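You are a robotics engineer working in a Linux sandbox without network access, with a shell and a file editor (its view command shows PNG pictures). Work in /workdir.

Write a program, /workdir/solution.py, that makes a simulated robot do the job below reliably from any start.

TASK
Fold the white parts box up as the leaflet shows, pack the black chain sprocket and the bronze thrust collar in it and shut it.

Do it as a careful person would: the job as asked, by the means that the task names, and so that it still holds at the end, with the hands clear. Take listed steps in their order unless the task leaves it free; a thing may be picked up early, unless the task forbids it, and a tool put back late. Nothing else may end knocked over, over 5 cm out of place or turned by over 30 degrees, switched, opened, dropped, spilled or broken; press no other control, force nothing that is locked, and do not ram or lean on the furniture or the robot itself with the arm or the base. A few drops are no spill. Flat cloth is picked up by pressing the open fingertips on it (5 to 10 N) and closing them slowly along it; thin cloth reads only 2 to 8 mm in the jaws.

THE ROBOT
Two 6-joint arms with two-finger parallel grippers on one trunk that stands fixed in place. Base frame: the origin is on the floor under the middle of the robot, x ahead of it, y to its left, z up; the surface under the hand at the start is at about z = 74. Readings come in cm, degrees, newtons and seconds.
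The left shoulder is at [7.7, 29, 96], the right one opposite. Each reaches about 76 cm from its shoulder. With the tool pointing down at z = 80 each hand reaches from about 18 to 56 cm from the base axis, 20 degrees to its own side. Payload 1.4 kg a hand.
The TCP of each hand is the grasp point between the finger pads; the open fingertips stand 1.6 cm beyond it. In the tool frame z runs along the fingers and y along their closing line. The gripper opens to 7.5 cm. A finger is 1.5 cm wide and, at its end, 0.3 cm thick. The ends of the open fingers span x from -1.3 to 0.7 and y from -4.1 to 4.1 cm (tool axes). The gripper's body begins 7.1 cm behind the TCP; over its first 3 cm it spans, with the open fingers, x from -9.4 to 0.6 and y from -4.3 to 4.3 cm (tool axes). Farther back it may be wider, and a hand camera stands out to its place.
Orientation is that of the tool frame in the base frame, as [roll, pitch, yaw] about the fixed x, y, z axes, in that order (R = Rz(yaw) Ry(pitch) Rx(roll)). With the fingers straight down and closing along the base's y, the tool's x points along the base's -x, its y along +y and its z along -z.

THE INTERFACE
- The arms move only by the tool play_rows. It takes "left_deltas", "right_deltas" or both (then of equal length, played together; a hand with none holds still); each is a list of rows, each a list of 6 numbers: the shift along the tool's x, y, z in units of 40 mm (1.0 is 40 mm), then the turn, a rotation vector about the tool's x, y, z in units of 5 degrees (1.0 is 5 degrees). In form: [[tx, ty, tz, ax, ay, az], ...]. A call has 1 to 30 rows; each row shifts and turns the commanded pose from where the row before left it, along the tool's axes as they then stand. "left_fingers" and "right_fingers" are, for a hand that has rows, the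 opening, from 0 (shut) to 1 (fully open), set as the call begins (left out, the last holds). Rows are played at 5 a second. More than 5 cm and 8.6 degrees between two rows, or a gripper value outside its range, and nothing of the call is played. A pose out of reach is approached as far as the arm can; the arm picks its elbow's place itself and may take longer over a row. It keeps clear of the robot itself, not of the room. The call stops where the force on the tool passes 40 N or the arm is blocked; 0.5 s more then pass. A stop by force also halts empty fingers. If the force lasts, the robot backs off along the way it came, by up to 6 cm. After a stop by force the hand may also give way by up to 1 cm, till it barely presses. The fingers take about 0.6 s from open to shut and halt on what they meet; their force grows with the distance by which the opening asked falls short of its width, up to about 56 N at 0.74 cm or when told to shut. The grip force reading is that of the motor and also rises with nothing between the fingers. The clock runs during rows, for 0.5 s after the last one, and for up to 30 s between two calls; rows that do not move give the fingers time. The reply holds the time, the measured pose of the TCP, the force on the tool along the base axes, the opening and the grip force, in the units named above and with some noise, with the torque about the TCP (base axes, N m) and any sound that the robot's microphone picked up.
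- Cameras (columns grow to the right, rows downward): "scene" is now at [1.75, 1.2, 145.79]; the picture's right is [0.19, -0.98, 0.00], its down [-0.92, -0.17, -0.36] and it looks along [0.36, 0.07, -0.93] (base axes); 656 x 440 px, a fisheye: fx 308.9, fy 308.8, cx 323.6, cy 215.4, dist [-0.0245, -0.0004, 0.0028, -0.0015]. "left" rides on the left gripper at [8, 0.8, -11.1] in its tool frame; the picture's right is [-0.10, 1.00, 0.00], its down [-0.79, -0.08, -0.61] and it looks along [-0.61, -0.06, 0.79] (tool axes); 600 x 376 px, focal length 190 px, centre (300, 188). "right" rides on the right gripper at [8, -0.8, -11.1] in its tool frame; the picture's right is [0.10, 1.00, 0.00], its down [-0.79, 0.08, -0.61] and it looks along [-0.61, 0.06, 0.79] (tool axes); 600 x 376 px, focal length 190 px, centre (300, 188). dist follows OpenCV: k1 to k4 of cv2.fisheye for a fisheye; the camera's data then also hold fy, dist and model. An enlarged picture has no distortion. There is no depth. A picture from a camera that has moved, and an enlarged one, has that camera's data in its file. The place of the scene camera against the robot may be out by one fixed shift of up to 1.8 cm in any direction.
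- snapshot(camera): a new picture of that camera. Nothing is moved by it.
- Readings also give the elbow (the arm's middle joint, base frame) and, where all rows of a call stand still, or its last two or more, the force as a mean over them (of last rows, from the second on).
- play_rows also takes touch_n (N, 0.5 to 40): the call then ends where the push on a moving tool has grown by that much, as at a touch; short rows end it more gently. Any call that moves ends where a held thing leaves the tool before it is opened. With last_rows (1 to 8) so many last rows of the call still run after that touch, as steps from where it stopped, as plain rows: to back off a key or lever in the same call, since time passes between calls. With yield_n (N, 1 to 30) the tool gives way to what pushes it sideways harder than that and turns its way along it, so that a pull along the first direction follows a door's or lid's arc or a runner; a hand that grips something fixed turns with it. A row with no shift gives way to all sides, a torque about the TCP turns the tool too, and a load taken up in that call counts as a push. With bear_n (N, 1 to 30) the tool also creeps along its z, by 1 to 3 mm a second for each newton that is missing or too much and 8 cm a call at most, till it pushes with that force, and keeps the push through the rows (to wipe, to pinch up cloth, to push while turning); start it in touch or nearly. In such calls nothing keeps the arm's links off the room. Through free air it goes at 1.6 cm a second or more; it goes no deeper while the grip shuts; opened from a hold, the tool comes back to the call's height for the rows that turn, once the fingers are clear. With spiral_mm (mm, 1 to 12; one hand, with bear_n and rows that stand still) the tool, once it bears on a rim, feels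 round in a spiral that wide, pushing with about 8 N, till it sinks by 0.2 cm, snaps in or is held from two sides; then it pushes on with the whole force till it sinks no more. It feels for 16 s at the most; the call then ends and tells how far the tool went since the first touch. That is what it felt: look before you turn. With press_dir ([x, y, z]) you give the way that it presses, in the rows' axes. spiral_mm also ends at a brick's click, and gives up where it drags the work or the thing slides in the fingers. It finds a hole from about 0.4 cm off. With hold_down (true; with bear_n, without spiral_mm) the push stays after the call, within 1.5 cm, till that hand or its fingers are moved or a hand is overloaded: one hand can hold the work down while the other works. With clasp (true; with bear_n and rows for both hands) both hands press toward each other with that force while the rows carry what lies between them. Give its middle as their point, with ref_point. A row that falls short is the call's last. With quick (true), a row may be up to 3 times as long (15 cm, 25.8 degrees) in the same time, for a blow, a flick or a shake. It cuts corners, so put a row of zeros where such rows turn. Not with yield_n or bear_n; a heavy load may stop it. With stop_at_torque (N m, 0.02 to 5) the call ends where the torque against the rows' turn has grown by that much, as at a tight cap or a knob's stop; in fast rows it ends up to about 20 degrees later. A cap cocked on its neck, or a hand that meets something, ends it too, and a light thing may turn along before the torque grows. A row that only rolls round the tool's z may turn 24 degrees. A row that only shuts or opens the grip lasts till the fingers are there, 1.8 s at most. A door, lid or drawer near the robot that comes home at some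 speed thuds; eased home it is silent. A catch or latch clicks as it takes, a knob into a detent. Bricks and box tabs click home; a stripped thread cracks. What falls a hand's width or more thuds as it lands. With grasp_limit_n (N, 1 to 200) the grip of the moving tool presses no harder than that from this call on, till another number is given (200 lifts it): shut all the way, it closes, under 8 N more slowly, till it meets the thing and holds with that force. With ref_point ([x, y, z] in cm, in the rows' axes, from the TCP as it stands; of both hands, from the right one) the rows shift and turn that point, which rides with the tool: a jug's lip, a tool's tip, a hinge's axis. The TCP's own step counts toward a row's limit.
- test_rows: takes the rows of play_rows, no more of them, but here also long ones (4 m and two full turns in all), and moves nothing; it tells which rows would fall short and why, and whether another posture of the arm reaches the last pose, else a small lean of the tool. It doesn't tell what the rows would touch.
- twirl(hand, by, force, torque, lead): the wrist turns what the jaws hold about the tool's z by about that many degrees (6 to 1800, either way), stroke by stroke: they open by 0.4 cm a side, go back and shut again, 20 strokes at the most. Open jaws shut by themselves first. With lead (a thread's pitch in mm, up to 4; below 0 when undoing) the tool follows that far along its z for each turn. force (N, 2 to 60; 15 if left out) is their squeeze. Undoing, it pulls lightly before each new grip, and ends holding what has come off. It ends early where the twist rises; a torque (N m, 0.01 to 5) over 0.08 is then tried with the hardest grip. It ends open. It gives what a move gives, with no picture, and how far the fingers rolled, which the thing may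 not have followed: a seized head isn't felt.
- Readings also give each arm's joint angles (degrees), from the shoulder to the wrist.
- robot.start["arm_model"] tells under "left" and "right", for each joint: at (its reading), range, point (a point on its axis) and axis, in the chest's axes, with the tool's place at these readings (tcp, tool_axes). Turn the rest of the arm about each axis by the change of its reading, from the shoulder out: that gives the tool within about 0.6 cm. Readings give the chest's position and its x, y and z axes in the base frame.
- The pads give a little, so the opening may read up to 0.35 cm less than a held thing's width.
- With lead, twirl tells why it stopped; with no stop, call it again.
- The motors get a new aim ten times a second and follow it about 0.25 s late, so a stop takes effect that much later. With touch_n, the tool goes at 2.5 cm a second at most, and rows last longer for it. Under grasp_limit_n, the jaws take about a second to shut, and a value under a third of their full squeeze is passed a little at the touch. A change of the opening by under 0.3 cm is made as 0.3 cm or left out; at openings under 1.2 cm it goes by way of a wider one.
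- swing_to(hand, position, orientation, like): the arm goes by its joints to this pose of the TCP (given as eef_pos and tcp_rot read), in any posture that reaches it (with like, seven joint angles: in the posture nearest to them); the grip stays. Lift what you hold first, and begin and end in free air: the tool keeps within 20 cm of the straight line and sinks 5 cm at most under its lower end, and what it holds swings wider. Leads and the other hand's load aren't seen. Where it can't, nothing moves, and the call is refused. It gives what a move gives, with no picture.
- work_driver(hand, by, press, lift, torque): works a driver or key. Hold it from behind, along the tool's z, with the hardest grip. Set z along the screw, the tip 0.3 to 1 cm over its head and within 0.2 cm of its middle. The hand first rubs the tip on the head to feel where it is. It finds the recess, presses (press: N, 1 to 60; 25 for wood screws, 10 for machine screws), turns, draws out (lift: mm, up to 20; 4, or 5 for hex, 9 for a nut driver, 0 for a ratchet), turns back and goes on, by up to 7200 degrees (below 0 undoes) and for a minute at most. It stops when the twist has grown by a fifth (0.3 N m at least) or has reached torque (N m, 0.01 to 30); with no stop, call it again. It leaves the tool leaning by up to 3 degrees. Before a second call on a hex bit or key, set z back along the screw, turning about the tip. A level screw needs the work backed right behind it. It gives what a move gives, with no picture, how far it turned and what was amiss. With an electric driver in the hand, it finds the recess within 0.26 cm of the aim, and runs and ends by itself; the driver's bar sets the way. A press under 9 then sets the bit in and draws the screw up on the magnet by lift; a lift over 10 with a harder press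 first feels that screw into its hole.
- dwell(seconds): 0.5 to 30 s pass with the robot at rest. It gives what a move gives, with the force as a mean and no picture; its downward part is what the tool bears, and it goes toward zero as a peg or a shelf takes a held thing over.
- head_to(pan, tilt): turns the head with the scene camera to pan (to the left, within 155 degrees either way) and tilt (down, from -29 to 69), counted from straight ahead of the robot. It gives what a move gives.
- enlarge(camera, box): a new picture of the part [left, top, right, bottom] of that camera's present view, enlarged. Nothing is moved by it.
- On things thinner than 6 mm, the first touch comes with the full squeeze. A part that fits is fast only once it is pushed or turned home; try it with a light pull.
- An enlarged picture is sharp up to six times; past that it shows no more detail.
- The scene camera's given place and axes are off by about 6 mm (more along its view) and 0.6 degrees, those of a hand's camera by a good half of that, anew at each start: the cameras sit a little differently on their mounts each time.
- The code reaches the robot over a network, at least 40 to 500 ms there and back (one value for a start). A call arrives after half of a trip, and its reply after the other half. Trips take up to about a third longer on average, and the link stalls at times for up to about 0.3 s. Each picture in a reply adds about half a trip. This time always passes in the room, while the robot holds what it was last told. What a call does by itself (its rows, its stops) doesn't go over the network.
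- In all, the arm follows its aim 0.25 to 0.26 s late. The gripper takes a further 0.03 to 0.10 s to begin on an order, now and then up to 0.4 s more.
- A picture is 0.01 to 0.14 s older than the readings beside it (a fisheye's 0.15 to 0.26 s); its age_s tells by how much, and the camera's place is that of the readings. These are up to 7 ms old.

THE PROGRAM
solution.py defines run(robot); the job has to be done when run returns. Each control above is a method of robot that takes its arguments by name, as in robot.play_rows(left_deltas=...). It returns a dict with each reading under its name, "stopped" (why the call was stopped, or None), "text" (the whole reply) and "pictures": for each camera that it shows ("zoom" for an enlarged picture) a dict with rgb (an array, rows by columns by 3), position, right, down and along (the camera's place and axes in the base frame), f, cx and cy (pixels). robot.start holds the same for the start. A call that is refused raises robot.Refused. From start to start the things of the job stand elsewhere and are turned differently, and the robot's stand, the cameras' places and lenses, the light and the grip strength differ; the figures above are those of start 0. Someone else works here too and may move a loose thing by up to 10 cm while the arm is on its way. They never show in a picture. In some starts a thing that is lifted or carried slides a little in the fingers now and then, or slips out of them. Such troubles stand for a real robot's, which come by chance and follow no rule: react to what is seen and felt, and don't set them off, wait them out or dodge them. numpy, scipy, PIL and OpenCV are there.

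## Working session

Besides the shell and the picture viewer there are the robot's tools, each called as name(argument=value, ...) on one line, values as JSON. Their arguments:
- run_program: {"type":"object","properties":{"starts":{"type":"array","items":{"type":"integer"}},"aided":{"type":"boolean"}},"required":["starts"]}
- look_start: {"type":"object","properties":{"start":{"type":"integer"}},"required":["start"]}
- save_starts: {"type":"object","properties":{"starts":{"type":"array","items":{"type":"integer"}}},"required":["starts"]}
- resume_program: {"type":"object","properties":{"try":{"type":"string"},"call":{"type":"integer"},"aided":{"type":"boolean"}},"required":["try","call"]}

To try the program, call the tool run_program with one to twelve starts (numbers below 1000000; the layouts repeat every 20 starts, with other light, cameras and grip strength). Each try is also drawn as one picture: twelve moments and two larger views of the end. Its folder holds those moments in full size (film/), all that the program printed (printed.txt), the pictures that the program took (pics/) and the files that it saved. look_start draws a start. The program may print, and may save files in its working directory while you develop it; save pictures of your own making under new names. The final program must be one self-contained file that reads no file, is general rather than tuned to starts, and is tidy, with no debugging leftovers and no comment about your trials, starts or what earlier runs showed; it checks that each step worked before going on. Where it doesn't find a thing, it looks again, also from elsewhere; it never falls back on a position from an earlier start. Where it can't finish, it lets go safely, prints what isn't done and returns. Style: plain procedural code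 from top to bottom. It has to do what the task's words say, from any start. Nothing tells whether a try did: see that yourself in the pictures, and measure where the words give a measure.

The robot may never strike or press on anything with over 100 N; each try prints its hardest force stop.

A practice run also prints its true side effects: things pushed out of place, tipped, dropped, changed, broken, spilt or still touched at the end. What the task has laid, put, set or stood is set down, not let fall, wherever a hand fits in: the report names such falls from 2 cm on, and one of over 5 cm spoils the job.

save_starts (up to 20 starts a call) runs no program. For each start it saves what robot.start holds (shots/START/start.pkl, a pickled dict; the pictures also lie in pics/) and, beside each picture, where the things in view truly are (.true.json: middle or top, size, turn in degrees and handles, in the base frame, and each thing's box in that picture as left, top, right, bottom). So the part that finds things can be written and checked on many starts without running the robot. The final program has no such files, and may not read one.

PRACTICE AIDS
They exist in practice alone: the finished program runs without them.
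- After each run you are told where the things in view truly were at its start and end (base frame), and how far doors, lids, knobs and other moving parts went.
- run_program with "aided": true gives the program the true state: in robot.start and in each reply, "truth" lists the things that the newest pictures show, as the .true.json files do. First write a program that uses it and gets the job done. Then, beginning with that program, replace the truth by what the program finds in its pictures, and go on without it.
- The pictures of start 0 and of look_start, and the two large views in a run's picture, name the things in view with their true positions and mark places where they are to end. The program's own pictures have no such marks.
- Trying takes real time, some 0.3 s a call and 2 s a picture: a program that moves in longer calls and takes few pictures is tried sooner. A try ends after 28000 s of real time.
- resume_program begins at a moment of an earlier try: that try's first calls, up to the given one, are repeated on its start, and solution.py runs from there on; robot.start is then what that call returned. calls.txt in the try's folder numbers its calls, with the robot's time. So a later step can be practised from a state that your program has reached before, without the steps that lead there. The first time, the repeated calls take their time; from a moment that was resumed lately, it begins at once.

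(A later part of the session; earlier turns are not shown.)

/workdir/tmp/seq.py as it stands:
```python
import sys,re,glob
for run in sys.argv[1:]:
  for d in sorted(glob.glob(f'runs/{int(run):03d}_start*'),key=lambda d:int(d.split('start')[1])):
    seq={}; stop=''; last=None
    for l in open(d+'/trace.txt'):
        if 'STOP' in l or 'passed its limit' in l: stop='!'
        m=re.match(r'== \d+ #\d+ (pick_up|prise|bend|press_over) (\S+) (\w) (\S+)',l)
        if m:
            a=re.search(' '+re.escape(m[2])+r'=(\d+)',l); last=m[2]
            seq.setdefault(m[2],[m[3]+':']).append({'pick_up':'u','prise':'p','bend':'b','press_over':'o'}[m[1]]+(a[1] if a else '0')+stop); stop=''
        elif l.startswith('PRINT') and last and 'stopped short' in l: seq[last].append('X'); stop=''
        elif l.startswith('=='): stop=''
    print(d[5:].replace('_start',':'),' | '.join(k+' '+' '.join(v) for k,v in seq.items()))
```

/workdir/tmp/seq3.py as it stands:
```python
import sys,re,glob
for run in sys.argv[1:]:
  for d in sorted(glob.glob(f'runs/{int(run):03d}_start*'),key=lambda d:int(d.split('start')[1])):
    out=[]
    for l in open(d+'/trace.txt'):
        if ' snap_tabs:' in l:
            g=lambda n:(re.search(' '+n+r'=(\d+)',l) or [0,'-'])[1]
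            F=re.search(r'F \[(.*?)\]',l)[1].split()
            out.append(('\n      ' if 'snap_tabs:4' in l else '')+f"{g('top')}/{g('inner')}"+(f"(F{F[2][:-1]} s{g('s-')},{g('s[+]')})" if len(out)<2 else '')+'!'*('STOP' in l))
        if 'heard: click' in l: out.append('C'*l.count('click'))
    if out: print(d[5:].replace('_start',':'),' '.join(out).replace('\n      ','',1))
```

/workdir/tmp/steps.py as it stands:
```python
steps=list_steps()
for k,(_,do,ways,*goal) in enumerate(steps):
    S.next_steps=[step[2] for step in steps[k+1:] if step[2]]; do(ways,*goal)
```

```bash
cd /workdir && cat dev/dbg0* dev/dbg1* | head -220; cat b.sh; cat tmp/sub.py; cat dry.py | head -120; cat tmp/all.sh
```

```text
import pickle, time, json
np.set_printoptions(precision=2, suppress=True, linewidth=200)
def overlay(view,x,good=None,k=2):
    e=edges_in_view(view,x); im=cv2.resize(view.rgb[:,:,::-1],None,fx=k,fy=k,interpolation=cv2.INTER_CUBIC)
    for i in np.where(e.seen)[0]:
        cv2.circle(im,tuple(((e.pixels[i]+0.5)*k*4-2).round().astype(int).tolist()),5,(0,200,0) if good is None or good[i] else (0,0,255),-1,shift=2)
    return im
import sys, base64, zlib
LOG=[]; CALLS=[0]
class Counting:
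    def __init__(s,r): s.r=r; s.Refused=r.Refused; s.start=r.start
    def __getattr__(s,n):
        def f(**k):
            CALLS[0]+=1; r=getattr(s.r,n)(**k)
            if 'truth' in r: S.truth={t['name']:t for t in r['truth']}
            return r
        return f
_read=read
def read(reply):
    for l in reply['text'].split('\n'):
        if not l.startswith(('left_','right_','chest','head','time_s','left joints','right joints','stops so far')): trace('  >>',l[:200])
    S.time=reply['time_s']; S.grip={h:reply[h+'_gripper_force'] for h in HANDS}
    if 'out of reach' in reply['text']: trace('SHORT ROW')
    return _read(reply)
TN={'front':'front wall','top':'wall top','inner':'inner wall','back':'back wall','lid':'lid','flap':'lid flap'}
for s,a in ((-1,'left'),(1,'right')):
    TN['side',s]=a+' side'; TN['wing',s]=a+' lid wing'; TN['ear',s,-1]=a+' front ear'; TN['ear',s,1]=a+' back ear'
def short(n): return n if isinstance(n,str) else n[0][0]+''.join('-+'[k>0] for k in n[1:])
def true_x():
    x=S.x.copy(); T=getattr(S,'truth',{}); b=T.get('white parts box')
    for n,t in TN.items():
        if 'white parts box '+t in T: x[SLOT[n]]=np.radians(T['white parts box '+t]['now'])
    if b: x[:3]=b['centre'][0],b['centre'][1],np.radians(b['yaw'])
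    else:
        _,_,ax,pv=panel_frames(np.r_[0,0,0,x[3:]])
        for n in ('back','front','lid','inner','flap'):
            t=T.get('white parts box '+TN[n])
            if t:
                k=NAMES.index(n); x[2]=np.arctan2(t['axis'][1],t['axis'][0])-np.arctan2(ax[k][1],ax[k][0]); x[:2]=t['pivot'][:2]-(spin(2,x[2])@pv[k])[:2]; break
    if x[SLOT['front']]<0.8 and 'white parts box wall top' in T and 'white parts box inner wall' in T: x[SLOT['inner']]+=x[SLOT['top']]; x[SLOT['top']]=0
    x[2]=S.x[2]+(x[2]-S.x[2]+np.pi)%(2*np.pi)-np.pi
    return x
def state():
    T=getattr(S,'truth',{}); b=T.get('white parts box')
    return ' '.join(f"{short(n)}={T['white parts box '+t]['now']:.0f}" for n,t in TN.items() if 'white parts box '+t in T and abs(T['white parts box '+t]['now'])>1.5)+(f" B{b['centre']},{b['yaw']:.0f},{b['tilt']}" if b else '')
TRACE=open('trace.txt','w')
def trace(*a): print(*a,file=TRACE,flush=True)
def say(tag,out=False):
    trace('==',f'{S.time:.0f} #{CALLS[0]}',tag,state())
    if out: print(f'{S.time:.0f} #{CALLS[0]}',tag,state())
def savelog(): pickle.dump((S.arms,LOG,S.table_edge),open('log.pkl','wb'))
def parts_state(arm):
    T=getattr(S,'truth',{}); return f"tip {pose_at(arm,arm.q)[0].round(1)} est {np.round(S.parts,1).tolist()} "+' '.join(f"{k[:3]}{T[k]['centre']}t{T[k].get('tilt')}" for k in ('black chain sprocket','bronze thrust collar') if k in T)
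_play=play
def play(arm,aims,**k):
    try: r=None; _play(arm,aims,**k); r=True
    except Failed as e: r=False; err=e
    f=sys._getframe(1)
    while f.f_code.co_name in('move','glide','<listcomp>'): f=f.f_back
    at=k.get('at',TIP); aim=(pose_at(arm,arm.aim,at)[0]-[S.x[0],S.x[1],TABLE])@spin(2,S.x[2])
    trace(f'#{CALLS[0]} {f.f_code.co_name}:{f.f_lineno-f.f_code.co_firstlineno}',arm.hand[0],aim.round(1),'d',(where(arm,at)-aim).round(1),'F',(arm.felt@spin(2,S.x[2])).round(),f'op {arm.opening:.2f} g {S.grip[arm.hand]:.0f}','' if r else 'STOP',state() if f.f_code.co_name not in('take','convey','steer','set_down') else parts_state(arm))
    if not r: raise err
_see=see
def see(view,creases,roughly=False):
    x0,c0=S.x.copy(),S.cov.copy(); t=time.time(); ok=_see(view,creases,roughly); xt=true_x(); d=S.x-xt; LOG.append((view,x0.copy(),c0.copy(),creases,xt,roughly))
    wrong={short(n):round(float(np.degrees(d[SLOT[n]])),1) for n in NAMES[1:] if abs(d[SLOT[n]])>0.035}
    msg=f"  look {len(LOG)-1} #{CALLS[0]} {view.name[0]} ok={ok} {S.good.sum() if ok else 0}/{S.share if ok else 0:.2f} dpose {d[:2].round(1)} {np.degrees(d[2]):.1f} {wrong} {time.time()-t:.1f}s "+state(); trace(msg)
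    if AIDED and (not ok and S.cov[0,0]>2.2 or ok and  (norm(d[:2])>3 or abs(d[2])>0.08 or abs(np.delete(d,[SLOT['top'],SLOT['inner']])[3:15]).max()>0.15)):
        trace('VISION RESET'); S.x,S.cov=x0,c0; S.x[:17]=xt[:17]; S.x[:2]+=getattr(S,'off',0); S.x[PLAY]=0; forget(POSE,[.3,.3,.02]); forget(CREASES,.02); forget(PLAY,0.003)
        S.x,S.cov,_,S.good=fit(view,S.x,S.x,S.cov,(8,5,3,2)); S.share=0; return True
    if ok: S.off=d[:2]
    return ok
AIDED=True; RETRY=False; SCENE_TAGS=(); SCENES=[]
def keep_scene():
    v=overview(10,62); SCENES.append((v,S.x.copy(),S.cov.copy(),true_x(),list(S.parts),S.table_edge,S.table_end,S.leaflet)); pickle.dump((S.arms,SCENES),open('scenes.pkl','wb'))
_print=print
def print(*a,**k):
    _print(*a,**k)
    if 'file' not in k: _print('PRINT',f'#{CALLS[0]}',*a,file=TRACE,flush=True)
def wrap(name):
    f=globals()[name]
    def g(*a,**k):
        r=f(*a,**k); say(name+' '+' '.join(short(x.name) + ' '+x.arm.hand[0] if hasattr(x,'name') and hasattr(x,'arm') else str(np.round(x,1)) for x in a if hasattr(x,'name') or isinstance(x,(int,float,np.ndarray)))); return r
    globals()[name]=g
for n in 'drag carry pick_up prise bend press_over fold_ear roll_front let_go pack lift_lid swing_lid tuck_flap press_home shut_lid'.split():
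    if n in globals(): wrap(n)
def zoom(cen=(0,0,3),size=110):
    if not hasattr(S,'scene'): S.scene=make_view('scene',S.robot.snapshot(camera='scene')['pictures']['scene'])
    q=project(S.scene,S.scene.p,S.scene.R,to_room(cen,np.eye(3))[0])
    S.robot.enlarge(camera='scene',box=[int(q[0]-size/2),int(q[1]-size/2),int(q[0]+size/2),int(q[1]+size/2)])
def checkpoint(tag):
    keep={k:v for k,v in vars(S).items() if k not in('robot','scene','seen','way','heard','next_steps')}
    pickle.dump((keep,CALLS[0]),open(f'ck_{tag}.pkl','wb')); say('CHECKPOINT '+tag); savelog()
def restore(robot,blob):
    keep,CALLS[0]=pickle.loads(zlib.decompress(base64.b64decode(blob))); vars(S).update(keep); S.robot=Counting(robot); S.way=None; S.heard=''; S.next_steps=[]; read(robot.start)
    for a in S.arms.values(): a.loaded=False
    S.parts=[getattr(p,'place',p) for p in S.parts if not getattr(p,'packed',False)]
def begin(robot):
    global T0; T0=time.time()
    try:
        get_ready(Counting(robot))
        for arm in S.arms.values(): attempt(calibrate,arm)
        P=[S.truth[k]['centre'][:2] for k in ('black chain sprocket','bronze thrust collar') if k in getattr(S,'truth',{})]
        trace('room',S.table_edge,S.table_end,S.leaflet.foot,S.leaflet.half_width,S.leaflet.axes[:,0],S.parts,P)
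        for h in HANDS: trace("mount",S.x[MOUNT[h]][6:9],np.degrees(S.x[MOUNT[h]][9:]),np.degrees(S.x[MOUNT[h]][:6]))
        attempt(put_aside); trace('parts',S.parts); checkpoint('0')
    finally: savelog()
def resync(robot, blob, call):
    restore(robot, blob); CALLS[0] = call; S.next_steps=[]
    read(robot.start)
    for arm in S.arms.values():
        p, R = forward(arm, arm.q)[2:]
        swing(arm, inverse(arm, p + [0, 0, 1], R))
    S.robot.snapshot(camera='scene'); read(S.robot.dwell(seconds=0.5)); S.x[:17] = true_x()[:17]
def do_steps(first=0,last=99):
    steps=list_steps()
    try:
        for k,(_,do,ways,*goal) in enumerate(steps):
            if first<=k<last:
                S.next_steps=[step[2] for step in steps[k+1:] if step[2]]
                if RETRY: attempt(do,ways,*goal)
                else: do(ways,*goal)
                S.next_steps=[]
                if k+1 in SCENE_TAGS: keep_scene()
                checkpoint(str(k+1))
    finally: savelog()

def finish(body):
    try: body()
    except Failed as e: print('FAILED',e)
    with suppress(Failed): let_go(); keep_scene()
    say('end',True); print('real',round(time.time()-T0))
T0=time.time()
#!/bin/bash
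# dev build: all parts + debugging aids + stdin
cd /workdir; cat src/[a-y]_*.py dev/dbg0.py dev/dbg1.py - > solution.py
def sub(p,*pairs):
    s=open(p).read()
    for a,b in zip(pairs[::2],pairs[1::2]):
        assert s.count(a)==1,(p,a,s.count(a)); s=s.replace(a,b)
    open(p,'w').write(s)
def between(p,a,b,new):
    s=open(p).read(); i=s.index(a); j=s.index(b,i) if b else len(s); open(p,'w').write(s[:i]+new+s[j:])
# offline dry run: usage dry.py START [steps-expression]; ideal robot, no vision
import sys,json,pickle,glob,time,traceback
src=''.join(open(f).read() for f in sorted(glob.glob('src/[a-y]_*.py'))); exec(compile(src,'SRC','exec'))
np.set_printoptions(precision=1,suppress=True,linewidth=200)
n=int(sys.argv[1]); st=pickle.load(open(f'shots/{n}/start.pkl','rb')); T={}
for c in ['scene','left','right']:
    for t in json.load(open(f'shots/{n}/pics/000_{c}.true.json'))['things']: T[t['name']]=t
LAY=[(39,14.9,6),(43.1,10.2,0),(40.1,18.2,12),(38.8,12.5,9),(31.2,20.8,-15),(38.7,28.8,0),(39.1,4.6,0),(43.4,20.4,14),(30,4,19),(32.4,17.6,30),(40.4,20.8,7),(28.4,18.3,-17),(40.9,16.2,-27),(39.6,19.6,-4),(32.9,12.2,-37),(31.9,14.1,25),(41.6,17.3,23),(30.7,15.1,-17),(28.8,29.9,-160),(33.8,5.4,-4)]
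S.arms={h:make_arm(st,h) for h in HANDS}; read(dict(st,stopped=None)); x,y,a=LAY[n]; start_estimate(x,y,np.radians(a)); S.safe_height=8; S.next_steps=[]
try: R=json.load(open('tmp/room.json'))[str(n)]
except Exception: R=dict(edge=min(25,x-8),foot=[{0:65,8:48,6:51}.get(n,57),25],yaw=-90,parts=[T[k]['centre'][:2] for k in ('black chain sprocket','bronze thrust collar') if k in T])
S.table_edge=R['edge']; S.table_end=R['end']; S.leaflet=SimpleNamespace(foot=np.array([*R['foot'],TABLE]),axes=spin(2,np.radians(R['yaw']+90))@spin(1,np.radians(15))@spin(2,-np.pi/2),half_width=22)
S.parts=[np.array(p) for p in R['parts']]
CLOCK=[0,0]; LAST=[None]
def panel_gap(c,r):
    turns,shifts=panel_frames(S.x)[:2]; out={}
    for k,nm in enumerate(NAMES):
        if abs(turns[k][2,2])>.99 and shifts[k][2]<TABLE+.5 and turns[k][2,2]>0: continue
        p=(c-shifts[k])@turns[k]; o=np.array(PANELS[nm][3]); s=np.roll(o,-1,0)-o; w=s[:,::-1]*[1,-1]/norm(s)[:,None]
        b=np.maximum((p[...,:2]@w.T-(o*w).sum(1)).max(-1),0); out[nm]=(np.hypot(b,p[...,2])-r-.15).min()
    return out
def play(arm,aims,opening=None,force=None,at=TIP,**o):
    if opening is not None: arm.opening=max(opening,.2)
    S.heard='click'
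    if opening==0 and o.get('grasp_limit_n')==12: arm.opening=6.7
    Q=np.array(aims); Qt=Q+sag(arm,Q); c,r=balls(arm,Qt,arm.opening); c2,r2=balls(other(arm),other(arm).aim,other(arm).opening)
    w=[(norm(c[:,:,None]-c2)-r[:,None]-r2).min(),(room_gap(c)-r).min(),slack(arm,Q).min(),(c[:,2:,2]-r[2:]).min()-TABLE]
    f=sys._getframe(1)
    while f.f_code.co_name in('move','glide','<listcomp>','pin','touch_down','travel','rise','park'): f=f.f_back
    mine=f.f_locals.get('way',f.f_locals.get('work')); nm=getattr(mine,'name',None)
    skip=[k for k in NAMES if nm in lineage(k) or k in lineage(nm)[:3]*(nm in('inner','lid','flap','back'))] if nm and mine.arm is arm else []
    hit={k:round(float(g),1) for k,g in panel_gap(c,r).items() if g<0 and k not in skip and f.f_code.co_name not in('drag','carry')}
    hit={k:g for k,g in hit.items() if not (f.f_code.co_name in('roll_over','snap_tabs') and k[0]=='ear' and k[2]<0)}
    if w[0]<4.5 or w[1]<.7 or w[2]<1 or w[3]<0 or hit: print('  TIGHT',f.f_code.co_name,f.f_lineno-f.f_code.co_firstlineno,arm.hand[0],'arms/room/joint/table',np.round(w,1),hit)
    arm.aim=arm.sent=arm.q=Q[-1]; CLOCK[0]+=0.2*len(Q)+0.8*(1+(len(Q)-1)//30); CLOCK[1]+=1; return True
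def look(arm): CLOCK[0]+=.6; S.doubt={}
S.doubt={}; S.way=None
def picture(c): return None
def find_discs(v,xs,ys): return [np.array([xs.mean(),ys.mean()])]
def see(*a,**k): return True
def parts_inside(arm): return [np.array([-2.9,0,0])]*(2-len(S.parts))
def fit_fingertips(v): pass
def convey(arm,poses,**o): arm.opening=2.8; move(arm,poses,**o)
def wrap(name):
    f=globals()[name]
    def g(*a,**k):
        t=time.time(); r=f(*a,**k)
        if name in('drag','carry'): print(' ',name,a[0].arm.hand[0],'to',S.x[:2],np.degrees(S.x[2]).round())
        elif name=='station': LAST[0]=r; CLOCK[0]+=time.time()-t
        else: print(f'{CLOCK[0]:.0f}s {CLOCK[1]}',name,getattr(a[0][0],'name','') if a else '',LAST[0] and LAST[0].arm.hand[0],f'cpu {time.time()-t:.1f}')
        return r
    globals()[name]=g
for k in 'drag carry station fold_flap fold_ear roll_front pack shut_lid'.split():
    if k in globals(): wrap(k)
_pick_up=pick_up
def pick_up(work,tilt):
    _pick_up(work,tilt); S.x[SLOT[work.name]]=np.radians(20)
def watch_lid(way,**r):
    return lid_slope()+(20 if getattr(S,'tucked',0) and lid_slope()<158 else 0)
_push_flap=push_flap
def push_flap(*a): _push_flap(*a); S.tucked=1
_prise=prise
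def prise(work,most):
    a=angle(work.name); _prise(work,most)
    S.x[SLOT[work.name]]=np.radians(18 if work.name=='inner' else 24 if a<5 else 62 if most<120 else 72)
def why(ways,box):
    box=np.array([[box[0],box[1],np.radians(box[2])]]); turn,shift=spin(2,box[0,2]),np.r_[box[0,:2],TABLE]
    for way in sorted(ways,key=lambda w:-margins(w,box)[0])[:4]:
        out=[]; B=[]
        for arm,poses,op in way.poses:
            p,R=map(np.array,zip(*poses)); q=aims_for(arm,p@turn.T+shift,turn@R); sl=slack(arm,q); k=sl.argmin(); room=np.degrees(np.minimum(q[k]-arm.limits[:,0],arm.limits[:,1]-q[k]))
            c,r=balls(arm,q,op); B.append(c); out.append(f'{arm.hand[0]} slack {sl.min():.0f}@{k} J{room.argmin()+1 if room.min()<=sl.min()+.01 else "str"} room {(room_gap(c)-r).min():.1f}')
        if len(B)==2: g=(norm(B[0][:,:,None]-B[1][:,None])-r[:,None]-r).min((1,2)); out.append(f'gap {g}')
        print('   ',*out)
def survey(ways):
    boxes=np.stack(np.meshgrid(np.arange(26,47,1.5),np.arange(-12,36,3.),np.radians(np.arange(-48,49,8))),-1).reshape(-1,3); P,S.parts=S.parts,[]; boxes=boxes[blank_margins(boxes)>.7]; S.parts=P
    m=np.max([margins(w,boxes) for w in ways],0); o=m.argmax(); print('  n>1',(m>1).sum(),'of',len(m),'best',boxes[o,:2],np.degrees(boxes[o,2]).round(),m[o].round(1)); return boxes,m
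def zoom(*a): pass
checkpoint=zoom
for arm in S.arms.values(): arm.aim=arm.sent=arm.q=parked(arm,0); arm.adrift=False; arm.force=np.zeros(3); arm.lag=np.zeros(6)
for arm in S.arms.values(): calibrate(arm)
put_aside(); print('parts',[np.round(p).tolist() for p in R['parts']],[p.round().tolist() for p in S.parts],round(CLOCK[0]))
exec(sys.argv[2] if len(sys.argv)>2 else open('tmp/steps.py').read())
#!/bin/bash
cd /workdir; seq ${1:-0} ${2:-19} | xargs -P2 -I{} sh -c 'python3 dry.py {} > tmp/dry_{}.txt 2>&1'
for n in $(seq ${1:-0} ${2:-19}); do echo "$n: drags $(grep -c ' drag ' tmp/dry_$n.txt) carries $(grep -c ' carry ' tmp/dry_$n.txt) | $(tail -1 tmp/dry_$n.txt)"; grep TIGHT tmp/dry_$n.txt | grep -v "hold_blank 3\|roll_front\|push_flap\|raise_front" | sort | uniq | head -4; done
```

```bash
cd /workdir && export OMP_NUM_THREADS=1; python3 tmp/seq.py 82 | cut -c1-260 | head -80; python3 tmp/seq3.py 82 | cut -c1-220 | head -30
```

```text
082:18 inner l: u23 | s- l: u23 p73 o78 | s+ l: u0 u22 p70 o75 | w- r: u24 p76 o88 o98 | w+ r: u23 p73 o90 | flap r: u23 p56
082:19 inner l: u0! u22 | s+ l: u8 u28 p72 o80 | s- l: u23 p38 b75 | w+ l: u24 p72 o94 | w- l: u0 u0! u0 u0! u22 p39 b74 o90 | flap l: u24 p59
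082:20 inner l: u22 | s+ l: u22 p68 o76 | s- l: u23 p37 p74 o76 | w+ l: u24 p77 o91 | w- l: u26 p72 o92 | flap l: u24 p62
082:21 inner l: u22 | s+ l: u5 u23 p35 X o80 | s- l: u0 u0 u0 u22 p35 p75 | w+ l: u24 p9 u30 p10 u31 p11 u10 u10 u10 u10 u10 u30 p11 u10 u10 u10 u31 p44 b76 o95 | w- l: u24 p36 p82 o90 | flap l: u24 p60
082:22 inner l: u21 | s+ l: u20 p34 p75 | s- l: u26 p38 b36 p74 | w+ l: u24 p74 o94 | w- l: u24 p40 b35 p80 o88 o95 | flap l: u23 p61
082:24 inner l: u22 | s+ l: u0! u0! u6! u27 X b39 X o23 p72 o81 | s- l: u0 u0 u0 u23 p36 p75 | w+ l: u0! u24 p82 o96 | w- l: u0 u24 p39 b75 o88 | flap l: u24 p62
082:26 inner l: u22 | s+ l: u23 p38 b38 p76 | s- l: u0 u0 u0 u22 p34 p75 | w+ l: u24 p83 o96 | w- l: u0 u24 p38 b34 p72 o88 | flap l: u23 p60
082:28 inner r: u22
082:29 inner l: u21 | s+ l: u22 p41 b41 p75 | s- l: u23 p37 p74 | w+ l: u24 p77 o95 | w- l: u24 p37 p80 o89 | flap l: u23 p59
082:30 inner l: u21 | s+ l: u0! u0! u3 u5! u6! u6! u26 p72 o80 | s- l: u0 u0 u0 u22 p38 b38 p75 | w+ l: u0! u24 p83 o96 | w- l: u0 u23 p40 b74 o90 | flap l: u23 p62
082:33 inner l: u21 | s+ l: u0 u5 u22 p39 b39 X o80 | s- l: u23 p35 p75 | w+ l: u23 p72 o96 | w- l: u0 u24 p38 p73 o87 o91 | flap l: u0! u0 u0 u22 p60
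082:35 inner l: u22 | s+ l: u0! u23 p40 b40 p76 | s- l: u0 u23 p36 p76 | w+ l: u24 p9 u31 X o94 | w- l: u0! u24 p74 o89 | flap l: u24 p61
082:18 34/126(F5 s87,89) 48/124(F19 s87,89) 51/120 57/121 69/108 70/110 CC 81/99 81/99
082:19 64/116(F3 s89,88) 64/116(F18 s89,88) 69/110 79/102 CC 89/91 89/90
082:20 36/125(F4 s91,86) 48/124(F17 s91,87) 52/120 58/122 68/110 69/111 71/108 71/109 CC 89/92 89/91
082:21 32/129(F2 s89,88) 47/124(F16 s89,88) 51/120 56/122 69/106 70/110 CC 81/98 82/98
082:22 51/115(F3 s89,87) 57/122(F16 s90,88) 69/109 69/111 CC 81/98 82/98
082:24 61/113(F3 s89,87) 62/118(F17 s89,88) 69/110 73/107 CC 88/91 89/91
082:26 46/115(F5 s91,86) 52/123(F20 s91,87) 64/111 68/112 71/108 71/109 CC 84/95 85/95
082:29 46/116(F3 s90,87) 55/122(F16 s90,88) 60/116 63/117 CC 80/100 80/100
082:30 84/81(F3 s89,89) 84/82(F18 s89,89) 83/83 83/83 83/83 82/84 82/85 82/85 82/85 79/89 79/90 79/90 78/90 76/94 76/94 76/94 
      6/108 6/108 5/112 5/113 7/122 50/123 71/103 71/103 71/103 77/104 CC 92/88 92/88
082:33 69/108(F3 s90,88) 69/111(F16 s90,88) 68/108 69/111 69/109 74/107 CC 82/97 83/96
082:35 45/114(F4 s91,86) 54/123(F17 s92,88) 59/118 62/118 68/111 69/111 71/108 71/109 72/108 74/107 CC 86/94 88/92
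```

```bash
cd /workdir && ls | head -50; cat tr.sh; cat tmp/g.sh; for s in 29 20 21; do echo "--- $s"; grep -h -B3 -A1 'set_down:4' tries/082_start$s/trace.txt 2>/dev/null | cut -c1-210 | head -26; done
```

```text
b.sh
ck.py
dev
dry.py
mont.py
pics
runs
shots
solution.py
src
src_038
src_039
src_041
src_042
src_048
src_049
src_058
src_075
src_082
start0
tmp
tr.sh
trace.txt
#!/bin/bash
# tr.sh RUN START FROM TO  : trace lines between call numbers
awk -v a=$3 -v b=$4 '{ if (match($0,/#[0-9]+/)) n=substr($0,RSTART+1,RLENGTH-1)+0; if (n>=a && n<=b) print }' runs/$(printf %03d $1)_start$2/trace.txt | sed 's/  */ /g; s/\[ /[/g; s/ \]/]/g; s/\. / /g; s/\.\]/]/g' | cut -c1-${5:-170}
#!/bin/bash
./tr.sh $1 $2 $3 $4 330 | sed 's/front=[0-9]* //; s/ s[-+]=[0-9]*//g; s/ e[-+][-+]=[0-9]*//g; s/ w[-+]=[0-9]*//g; s/top=[0-9]* inner=[0-9]* //' | cut -c1-${5:-190}
--- 29
--- 20
--- 21
```

```bash
cd /workdir && for s in 29 20 21 26; do echo "--- $s"; grep -h -B4 'set_down:4' runs/082_start$s/trace.txt | grep -v '>>' | sed 's/  */ /g; s/est .*\]\] //' | cut -c1-200 | head -20; done; grep -h -B6 -A2 STOP runs/082_start29/trace.txt | grep -B5 -A2 convey | sed 's/  */ /g; s/est .*\]\] //' | cut -c1-220 | head -20
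```

```text
--- 29
--- 20
--- 21
--- 26
#41 convey:4 r [-20.1 -41.7 2.7] d [-0.6 0.3 -0.3] F [ 3. -0. -4.] op 2.65 g 48 tip [ 33.3 -28.5 76.5] bla[34.8, -28.4, 75.4]t0 bro[49.8, -3.9, 74.8]t0
#42 convey:4 r [-20.1 -41.7 2. ] d [-0.6 0.3 -0.3] F [1. 2. 2.] op 2.65 g 48 tip [ 33.2 -28.6 75.7] bla[34.7, -28.4, 74.8]t0 bro[49.8, -3.9, 74.8]t0
#43 steer:2 r [-20.1 -41.7 1.6] d [-0.6 0.3 0.1] F [-2. 2. 10.] op 2.65 g 48 tip [ 33.3 -28.5 75.6] bla[34.8, -28.4, 74.8]t0 bro[49.8, -3.9, 74.8]t0
#44 steer:6 r [-19.8 -41.9 1.5] d [-0.2 0.2 0.1] F [-4. 3. 7.] op 2.65 g 49 tip [ 34.1 -28.5 75.6] bla[35.6, -28.3, 74.8]t0 bro[49.8, -3.9, 74.8]t0
#45 convey:4 r [-19.8 -41.9 0.4] d [-0.3 0.2 0.7] F [-8. 4. 31.] op 2.65 g 49 tip [ 33.9 -28.6 75.1] bla[35.6, -28.3, 74.8]t0 bro[49.8, -3.9, 74.8]t0
 >> stopped in row 1 (right hand): the force on the tool passed its limit at 40 N (the readings are from after the stop); the commanded pose is now the measured one
#46 set_down:5 r [-19.9 -41.8 1.3] d [0. 0. 0.] F [-3. 0. 10.] op 3.76 g 0 STOP tip [ 34.2 -28.5 75.3] bla[35.7, -28.3, 74.8]t0 bro[49.8, -3.9, 74.8]t0
```

```bash
cd /workdir && for s in 29 20 21 26 33; do echo "--- $s"; grep -h -B3 'set_down:5' runs/082_start$s/trace.txt | grep -v '>>' | sed 's/  */ /g; s/est .*\]\] //; s/ g [0-9]* / /' | cut -c1-150 | head -15; done;  ./tr.sh 82 29 25 41 200 | grep -v '>>' | sed 's/est .*\]\] //' 
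```

```text
--- 29
#44 steer:6 r [-19.8 -41.9 1.5] d [-0.2 0.2 0.1] F [-4. 3. 7.] op 2.65 tip [ 34.1 -28.5 75.6] bla[35.6, -28.3, 74.8]t0 bro[49.8, -3.9, 74.8]t0
#45 convey:4 r [-19.8 -41.9 0.4] d [-0.3 0.2 0.7] F [-8. 4. 31.] op 2.65 tip [ 33.9 -28.6 75.1] bla[35.6, -28.3, 74.8]t0 bro[49.8, -3.9, 74.8]t0
#46 set_down:5 r [-19.9 -41.8 1.3] d [0. 0. 0.] F [-3. 0. 10.] op 3.76 STOP tip [ 34.2 -28.5 75.3] bla[35.7, -28.3, 74.8]t0 bro[49.8, -3.9, 74.8]t0
--
#85 steer:2 r [ -2.8 -43.7 1.6] d [-0.5 -0.6 -0.5] F [1. 1. 1.] op 3.09 tip [ 49.8 -22.3 75. ] bla[35.9, -28.9, 74.8]t0 bro[52.0, -21.6, 75.1]t0
#86 steer:6 r [ -2.5 -43.3 1.9] d [0.2 0. 0.2] F [-6. 2. 0.] op 3.09 tip [ 50.1 -20.9 76.1] bla[35.9, -28.9, 74.8]t0 bro[52.5, -20.4, 76.2]t2
#87 convey:4 r [ -2.5 -43.3 0.8] d [-0.3 0.2 -0.2] F [ 0. -0. 5.] op 3.09 tip [ 49.6 -20.9 74.5] bla[35.9, -28.9, 74.8]t0 bro[51.8, -20.4, 74.8]t0
#88 set_down:5 r [ -2.5 -43.3 0.8] d [-0.3 0.3 -0.1] F [-3. -0. 3.] op 4.28 tip [ 49.6 -20.9 74.6] bla[35.9, -28.9, 74.8]t0 bro[52.1, -20.4, 74.8]t0
--
#465 steer:2 r [-2.9 -0.3 1.9] d [-0.5 0.5 0.1] F [-0. -0. 1.] op 2.67 tip [32.3 5.3 75.9] bla[34.7, 5.1, 76.3]t1 bro[52.1, -20.4, 74.8]t0
#466 steer:6 r [-2.6 -0.6 1.8] d [-0. 0.1 0.2] F [-1. -1. 1.] op 2.67 tip [33.2 4.6 75.9] bla[35.5, 4.6, 76.2]t1 bro[52.1, -20.4, 74.8]t0
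#467 convey:4 r [-2.6 -0.6 0.7] d [-0.2 -0.1 0.1] F [0. 0. 8.] op 2.67 tip [33. 4.4 74.7] bla[35.3, 4.3, 75.1]t1 bro[52.1, -20.4, 74.8]t0
#468 set_down:5 r [-2.6 -0.6 0.7] d [-0.2 -0.2 0.2] F [-2. -2. 6.] op 3.84 tip [33. 4.3 74.8] bla[35.7, 4.3, 75.1]t0 bro[52.1, -20.4, 74.8]t0
--
#490 steer:2 r [ 2.9 -2.4 1.9] d [-0.2 0.4 0.2] F [-0. -0. 2.] op 3.08 tip [38.5 3. 76. ] bla[35.7, 4.3, 75.1]t0 bro[40.7, 3.0, 76.4]t0
--- 20
#62 convey:4 r [ -6.3 -47.5 2. ] d [ 0. 0. -0.1] F [0. 1. 1.] op 2.69 tip [ 39. -33. 75.8] bla[38.3, -32.6, 76.1]t0 bro[61.5, -8.5, 74.8]t0
#63 steer:2 r [ -6.3 -47.5 1.6] d [ 0.1 -0. -0.2] F [-1. 1. 2.] op 2.69 tip [ 39. -33.1 75.3] bla[38.4, -32.6, 75.7]t0 bro[61.5, -8.5, 74.8]t0
#64 convey:4 r [ -6.3 -47.5 0.5] d [-0.2 0.1 0. ] F [-0. 1. 8.] op 2.69 tip [ 38.7 -33. 74.4] bla[38.0, -32.6, 74.8]t0 bro[61.5, -8.5, 74.8]t0
#65 set_down:5 r [ -6.3 -47.5 0.5] d [-0.3 0.1 0. ] F [-2. 2. 7.] op 3.86 tip [ 38.7 -33. 74.4] bla[38.2, -32.9, 74.8]t0 bro[61.5, -8.5, 74.8]t0
--
#83 steer:2 r [ 3.5 -40.6 1.6] d [-0.5 0.2 -0.2] F [0. 1. 1.] op 3.08 tip [ 47.5 -25. 75.3] bla[38.2, -32.9, 74.8]t0 bro[46.7, -24.7, 75.4]t1
#84 steer:6 r [ 3.8 -40.7 1.7] d [-0.7 0.2 -0.4] F [-5. -0. 0.] op 3.08 tip [ 47.6 -25.1 75.3] bla[38.2, -32.9, 74.8]t0 bro[46.8, -24.8, 75.4]t1
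#85 convey:4 r [ 3.8 -40.7 0.6] d [-0.8 0.1 0.1] F [-4. 1. 12.] op 3.08 tip [ 47.4 -25.2 74.6] bla[38.2, -32.9, 74.8]t0 bro[46.7, -24.9, 74.8]t0
#86 set_down:5 r [ 3.8 -40.7 0.6] d [-0.3 0.2 0.2] F [-1. 1. 4.] op 4.25 tip [ 48. -25.1 74.7] bla[38.2, -32.9, 74.8]t0 bro[46.8, -25.0, 74.8]t0
--
#451 steer:2 r [-2.9 -0.3 1.9] d [-0.8 1.1 0.2] F [0. 0. 0.] op 2.69 tip [34.1 3.5 76. ] bla[33.4, 3.3, 76.1]t0 bro[46.8, -25.0, 74.8]t0
#452 steer:6 r [-2.4 -0.9 1.8] d [-0.5 0. -0.6] F [ 4. 6. -2.] op 2.69 tip [34.9 1.9 75.3] bla[34.0, 1.7, 75.3]t1 bro[46.8, -25.0, 74.8]t0
#453 convey:4 r [-2.4 -0.9 0.7] d [-0.3 0.3 0.4] F [-2. 0. 9.] op 2.69 tip [35. 2.1 74.9] bla[34.2, 1.9, 75.1]t0 bro[46.8, -25.0, 74.8]t0
#454 set_down:5 r [-2.4 -0.9 0.7] d [-0.3 0.3 0.4] F [-1. -0. 5.] op 3.86 tip [35. 2.1 75. ] bla[34.6, 1.9, 75.1]t0 bro[46.8, -25.0, 74.8]t0
--
--- 21
#50 steer:2 r [ 6.9 -43.9 1.6] d [-0.1 -0.4 -0. ] F [-0. -0. 1.] op 2.71 tip [ 49.9 -33.3 75.5] bla[49.1, -34.3, 75.9]t1 bro[38.2, -13.7, 74.8]t0
#51 steer:6 r [ 6.9 -43.7 1.6] d [-0.1 -0.1 -0.1] F [-6. -0. -0.] op 2.71 tip [ 50. -32.6 75.5] bla[49.1, -33.9, 75.9]t1 bro[38.2, -13.7, 74.8]t0
#52 convey:4 r [ 6.9 -43.7 0.5] d [-0.3 0. -0. ] F [-0. -1. 8.] op 2.71 tip [ 49.7 -32.5 74.4] bla[48.9, -33.8, 74.8]t1 bro[38.2, -13.7, 74.8]t0
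#53 set_down:5 r [ 6.9 -43.7 0.5] d [-0.3 0.1 -0. ] F [ 2. -1. 4.] op 3.89 tip [ 49.7 -32.5 74.4] bla[49.3, -34.0, 74.8]t0 bro[38.2, -13.7, 74.8]t0
--
#70 convey:4 r [ -3.1 -43.8 2. ] d [-0.3 0.2 -0.2] F [0. 1. 1.] op 3.10 tip [ 39.6 -32.9 75.7] bla[49.3, -34.0, 74.8]t0 bro[38.8, -34.0, 76.1]t1
#71 steer:2 r [ -3.1 -43.8 1.6] d [-0.2 0.1 -0.1] F [-0. 1. 0.] op 3.10 tip [ 39.8 -32.9 75.4] bla[49.3, -34.0, 74.8]t0 bro[39.0, -34.1, 75.8]t1
#72 convey:4 r [ -3.1 -43.8 0.5] d [-0.2 0.1 0.1] F [0. 1. 7.] op 3.10 tip [ 39.8 -33. 74.5] bla[49.3, -34.0, 74.8]t0 bro[38.9, -34.1, 74.8]t0
#73 set_down:5 r [ -3.1 -43.8 0.5] d [-0.2 0.4 0.1] F [1. 2. 8.] op 4.29 tip [ 39.8 -32.7 74.5] bla[49.3, -34.0, 74.8]t0 bro[38.9, -34.2, 74.8]t0
--
#691 steer:2 r [-2.9 -0.3 1.9] d [-0.4 0.4 0.1] F [ 0. -1. 1.] op 2.71 tip [33.7 3.1 75.9] bla[33.9, 2.0, 76.3]t0 bro[38.9, -34.2, 74.8]t0
#692 steer:6 r [-2.7 -0.5 1.8] d [-0.2 -0.2 -0.5] F [ 2. 3. -2.] op 2.71 tip [34.2 2.2 75.5] bla[34.2, 1.1, 75.8]t1 bro[38.9, -34.2, 74.8]t0
#693 convey:4 r [-2.7 -0.5 0.7] d [-0.1 0. 0.1] F [-2. -2. 7.] op 2.71 tip [34.2 2.3 74.7] bla[34.3, 1.2, 75.1]t0 bro[38.9, -34.2, 74.8]t0
#694 set_down:5 r [-2.7 -0.5 0.7] d [-0.2 -0. 0.1] F [-1. 1. 6.] op 3.86 tip [34.1 2.3 74.7] bla[34.6, 1.2, 75.1]t0 bro[38.9, -34.2, 74.8]t0
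--
--- 26
#40 convey:4 r [ 10.7 -37.4 2. ] d [ 0. 0. -0.2] F [ 1. -0. 1.] op 2.67 tip [ 50.5 -33.1 75.7] bla[50.3, -32.4, 76.2]t0 bro[52.1, -18.4, 74.8]t0
#41 steer:2 r [ 10.7 -37.4 1.6] d [ 0.2 -0. 0.1] F [-1. 0. 1.] op 2.67 tip [ 50.7 -33.1 75.6] bla[50.4, -32.4, 76.1]t1 bro[52.1, -18.4, 74.8]t0
#42 convey:4 r [ 10.7 -37.4 0.5] d [ 0.1 -0. -0.1] F [-0. 1. 8.] op 2.67 tip [ 50.5 -33.1 74.3] bla[50.3, -32.4, 74.8]t0 bro[52.1, -18.4, 74.8]t0
#43 set_down:5 r [ 10.7 -37.4 0.5] d [ 0.1 0.2 -0.1] F [-3. 1. 5.] op 3.88 tip [ 50.5 -32.9 74.3] bla[50.3, -32.7, 74.8]t0 bro[52.1, -18.4, 74.8]t0
--
#74 convey:4 r [ 1.7 -37.4 2. ] d [ 0.1 -0.1 -0. ] F [1. 0. 0.] op 3.10 tip [ 41.6 -33.1 75.9] bla[50.3, -32.7, 74.8]t0 bro[41.2, -32.5, 76.2]t0
#75 steer:2 r [ 1.7 -37.4 1.6] d [ 0.1 -0.1 0. ] F [-1. -0. 1.] op 3.10 tip [ 41.5 -33.1 75.5] bla[50.3, -32.7, 74.8]t0 bro[41.2, -32.5, 75.9]t1
#76 convey:4 r [ 1.7 -37.4 0.5] d [-0. -0.1 0. ] F [ 1. -0. 8.] op 3.10 tip [ 41.4 -33.1 74.4] bla[50.3, -32.7, 74.8]t0 bro[41.1, -32.5, 74.8]t0
#77 set_down:5 r [ 1.7 -37.4 0.5] d [0. 0.2 0.1] F [1. 1. 7.] op 4.30 tip [ 41.5 -32.8 74.5] bla[50.3, -32.7, 74.8]t0 bro[41.1, -32.6, 74.8]t0
--
#486 steer:2 r [-2.9 -0.3 1.9] d [-0.5 0.7 0.1] F [-1. 1. 0.] op 2.70 tip [35.1 3.3 75.9] bla[34.8, 3.6, 75.9]t0 bro[41.1, -32.6, 74.8]t0
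#487 steer:6 r [-2.6 -0.7 1.8] d [-0. -0. -0.4] F [ 1. 3. -2.] op 2.70 tip [35.9 2.2 75.5] bla[35.4, 2.5, 75.5]t1 bro[41.1, -32.6, 74.8]t0
#488 convey:4 r [-2.6 -0.7 0.7] d [-0.1 -0. 0.3] F [-1. -2. 7.] op 2.70 tip [35.7 2.1 75. ] bla[35.4, 2.4, 75.1]t0 bro[41.1, -32.6, 74.8]t0
#489 set_down:5 r [-2.6 -0.7 0.7] d [-0.1 -0.1 0.4] F [-3. -2. 6.] op 3.88 tip [35.7 2.1 75. ] bla[35.8, 2.3, 75.1]t0 bro[41.1, -32.6, 74.8]t0
--
--- 33
#40 convey:4 r [ 0.8 -52.3 2. ] d [-0.2 0.1 -0.1] F [0. 0. 2.] op 3.06 tip [ 35.3 -33. 75.9] bla[48.2, -5.5, 74.8]t0 bro[36.9, -32.1, 75.3]t0
#41 steer:2 r [ 0.8 -52.3 1.6] d [-0.2 0.1 -0.1] F [1. 1. 1.] op 3.06 tip [ 35.3 -32.9 75.4] bla[48.2, -5.5, 74.8]t0 bro[36.9, -32.1, 74.8]t0
#42 convey:4 r [ 0.8 -52.3 0.5] d [-0.1 0.1 0.8] F [-2. 1. 15.] op 3.06 tip [ 35.3 -33. 75.2] bla[48.2, -5.5, 74.8]t0 bro[36.9, -32.1, 74.8]t0
#43 set_down:5 r [ 0.8 -52.3 0.5] d [-0.2 0. 0.2] F [-3. 1. 8.] op 4.24 tip [ 35.2 -33. 74.6] bla[48.2, -5.5, 74.8]t0 bro[36.9, -32.1, 74.8]t0
--
#61 steer:2 r [ 15.3 -45.1 1.6] d [ 0.2 -0.8 0.1] F [-0. 0. 1.] op 2.74 tip [ 50.6 -27.8 75.6] bla[52.1, -26.2, 76.0]t0 bro[36.9, -32.1, 74.8]t0
#62 steer:6 r [ 15.2 -44.6 1.5] d [ 0.2 -0.2 0.1] F [-3. -2. -0.] op 2.74 tip [ 50.6 -26.6 75.6] bla[52.1, -25.3, 75.9]t0 bro[36.9, -32.1, 74.8]t0
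#63 convey:4 r [ 15.2 -44.6 0.4] d [-0.3 -0.1 0. ] F [1. 1. 7.] op 2.74 tip [ 50.1 -26.5 74.3] bla[51.6, -25.2, 74.8]t0 bro[36.9, -32.1, 74.8]t0
#64 set_down:5 r [ 15.2 -44.6 0.4] d [-0.4 -0.1 0.1] F [-3. -1. 4.] op 3.91 tip [ 50. -26.5 74.4] bla[51.9, -25.3, 74.8]t0 bro[36.9, -32.1, 74.8]t0
--
#518 steer:2 r [-2.9 -0.3 1.9] d [-0.3 0.4 0.1] F [0. 0. 1.] op 2.68 tip [36.1 0.9 75.9] bla[37.2, 1.6, 76.2]t0 bro[36.9, -32.1, 74.8]t0
#519 steer:6 r [-2.7 -0.5 1.9] d [ 0.2 -0.2 0.1] F [-1. 0. 1.] op 2.68 tip [36.8 0.1 75.8] bla[37.9, 0.8, 76.1]t1 bro[36.9, -32.1, 74.8]t0
#520 convey:4 r [-2.7 -0.5 0.8] d [-0. -0.4 0.1] F [-1. -0. 6.] op 2.68 tip [36.6 -0.1 74.7] bla[37.7, 0.6, 75.1]t1 bro[36.9, -32.1, 74.8]t0
#521 set_down:5 r [-2.7 -0.5 0.8] d [ 0.3 -0.4 0.2] F [-2. -2. 4.] op 3.90 tip [36.9 -0.1 74.8] bla[37.7, 0.6, 75.1]t0 bro[36.9, -32.1, 74.8]t0
--
#25 travel:9 r [14.1 -34 8] d [0.1 0.6 -0.3] F [-8 0 -1] op 7.50 g 0 B[32.4, 17.6, 74.1],30,0
#27 take:11 r [14.9 -33.7 5.5] d [0.1 0.1 0.5] F [-10 0 1] op 7.50 g 0 tip [60.2 -3.7 79.9] bla[61.4, -4.3, 74.8]t0 bro[49.8, -3.9, 74.8]t0
#29 take:11 r [14.8 -33.8 2.5] d [0.3 0.1 0.9] F [2 1 3] op 7.50 g 0 tip [60.4 -4.1 77.2] bla[61.4, -4.3, 74.8]t0 bro[49.8, -3.9, 74.8]t0
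#30 steer:2 r [14.8 -33.8 0.6] d [0.2 0.1 0.8] F [-0 0 2] op 7.50 g 0 tip [60.4 -4.2 75.3] bla[61.4, -4.3, 74.8]t0 bro[49.8, -3.9, 74.8]t0
#31 steer:6 r [14.7 -33.8 0.1] d [0.3 0.1 0.6] F [-1 0 2] op 7.50 g 0 tip [60.4 -4.2 74.6] bla[61.4, -4.3, 74.8]t0 bro[49.8, -3.9, 74.8]t0
#32 take:14 r [14.7 -33.8 0.1] d [0.2 0 0.5] F [-2 -0 4] op 5.25 g 15 tip [60.3 -4.3 74.5] bla[61.4, -4.3, 74.8]t0 bro[49.8, -3.9, 74.8]t0
#33 take:16 r [14.7 -33.8 0.6] d [0 0 0.2] F [-3 -0 -2] op 5.97 g 0 tip [60.3 -4.3 74.9] bla[61.4, -4.3, 74.8]t0 bro[49.8, -3.9, 74.8]t0
#34 take:14 r [14.7 -33.8 0.6] d [0.1 0 0.5] F [-3 0 -0] op 2.70 g 14 tip [60.3 -4.3 75.2] bla[61.4, -4.4, 74.8]t0 bro[49.8, -3.9, 74.8]t0
#35 take:16 r [14.7 -33.8 0.6] d [0.1 -0 0.5] F [-1 1 -2] op 3.60 g 0 tip [60.3 -4.3 75.3] bla[61.4, -4.4, 74.8]t0 bro[49.8, -3.9, 74.8]t0
#36 take:19 r [14.7 -33.8 0.1] d [0 -0 0.5] F [-2 2 7] op 3.60 g 0 tip [60.1 -4.4 74.5] bla[61.4, -4.4, 74.8]t0 bro[49.8, -3.9, 74.8]t0
#37 take:21 r [14.7 -33.8 0.1] d [0.1 -0 0.5] F [-2 1 8] op 2.74 g 10 tip [60.2 -4.4 74.5] bla[61.4, -4.4, 74.8]t0 bro[49.8, -3.9, 74.8]t0
#38 take:21 r [14.7 -33.8 0.1] d [0.1 -0 0.5] F [0 1 9] op 2.67 g 49 tip [60.2 -4.4 74.5] bla[61.4, -4.4, 74.8]t0 bro[49.8, -3.9, 74.8]t0
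#39 convey:4 r [14.7 -33.8 1.3] d [-0.4 -0.1 -0.4] F [-4 0 -3] op 2.67 g 50 tip [60 -4.5 75.1] bla[61.1, -4.6, 74.8]t1 bro[49.8, -3.9, 74.8]t0
#40 convey:4 r [14.3 -33.7 2.7] d [-1.2 0.2 -1.6] F [6 -1 -3] op 2.67 g 49 tip [58.6 -4.7 75.2] bla[59.9, -5.2, 74.9]t3 bro[49.8, -3.9, 74.8]t0
#41 convey:4 r [-20.1 -41.7 2.7] d [-0.6 0.3 -0.3] F [3 -0 -4] op 2.65 g 48 tip [33.3 -28.5 76.5] bla[34.8, -28.4, 75.4]t0 bro[49.8, -3.9, 74.8]t0
```

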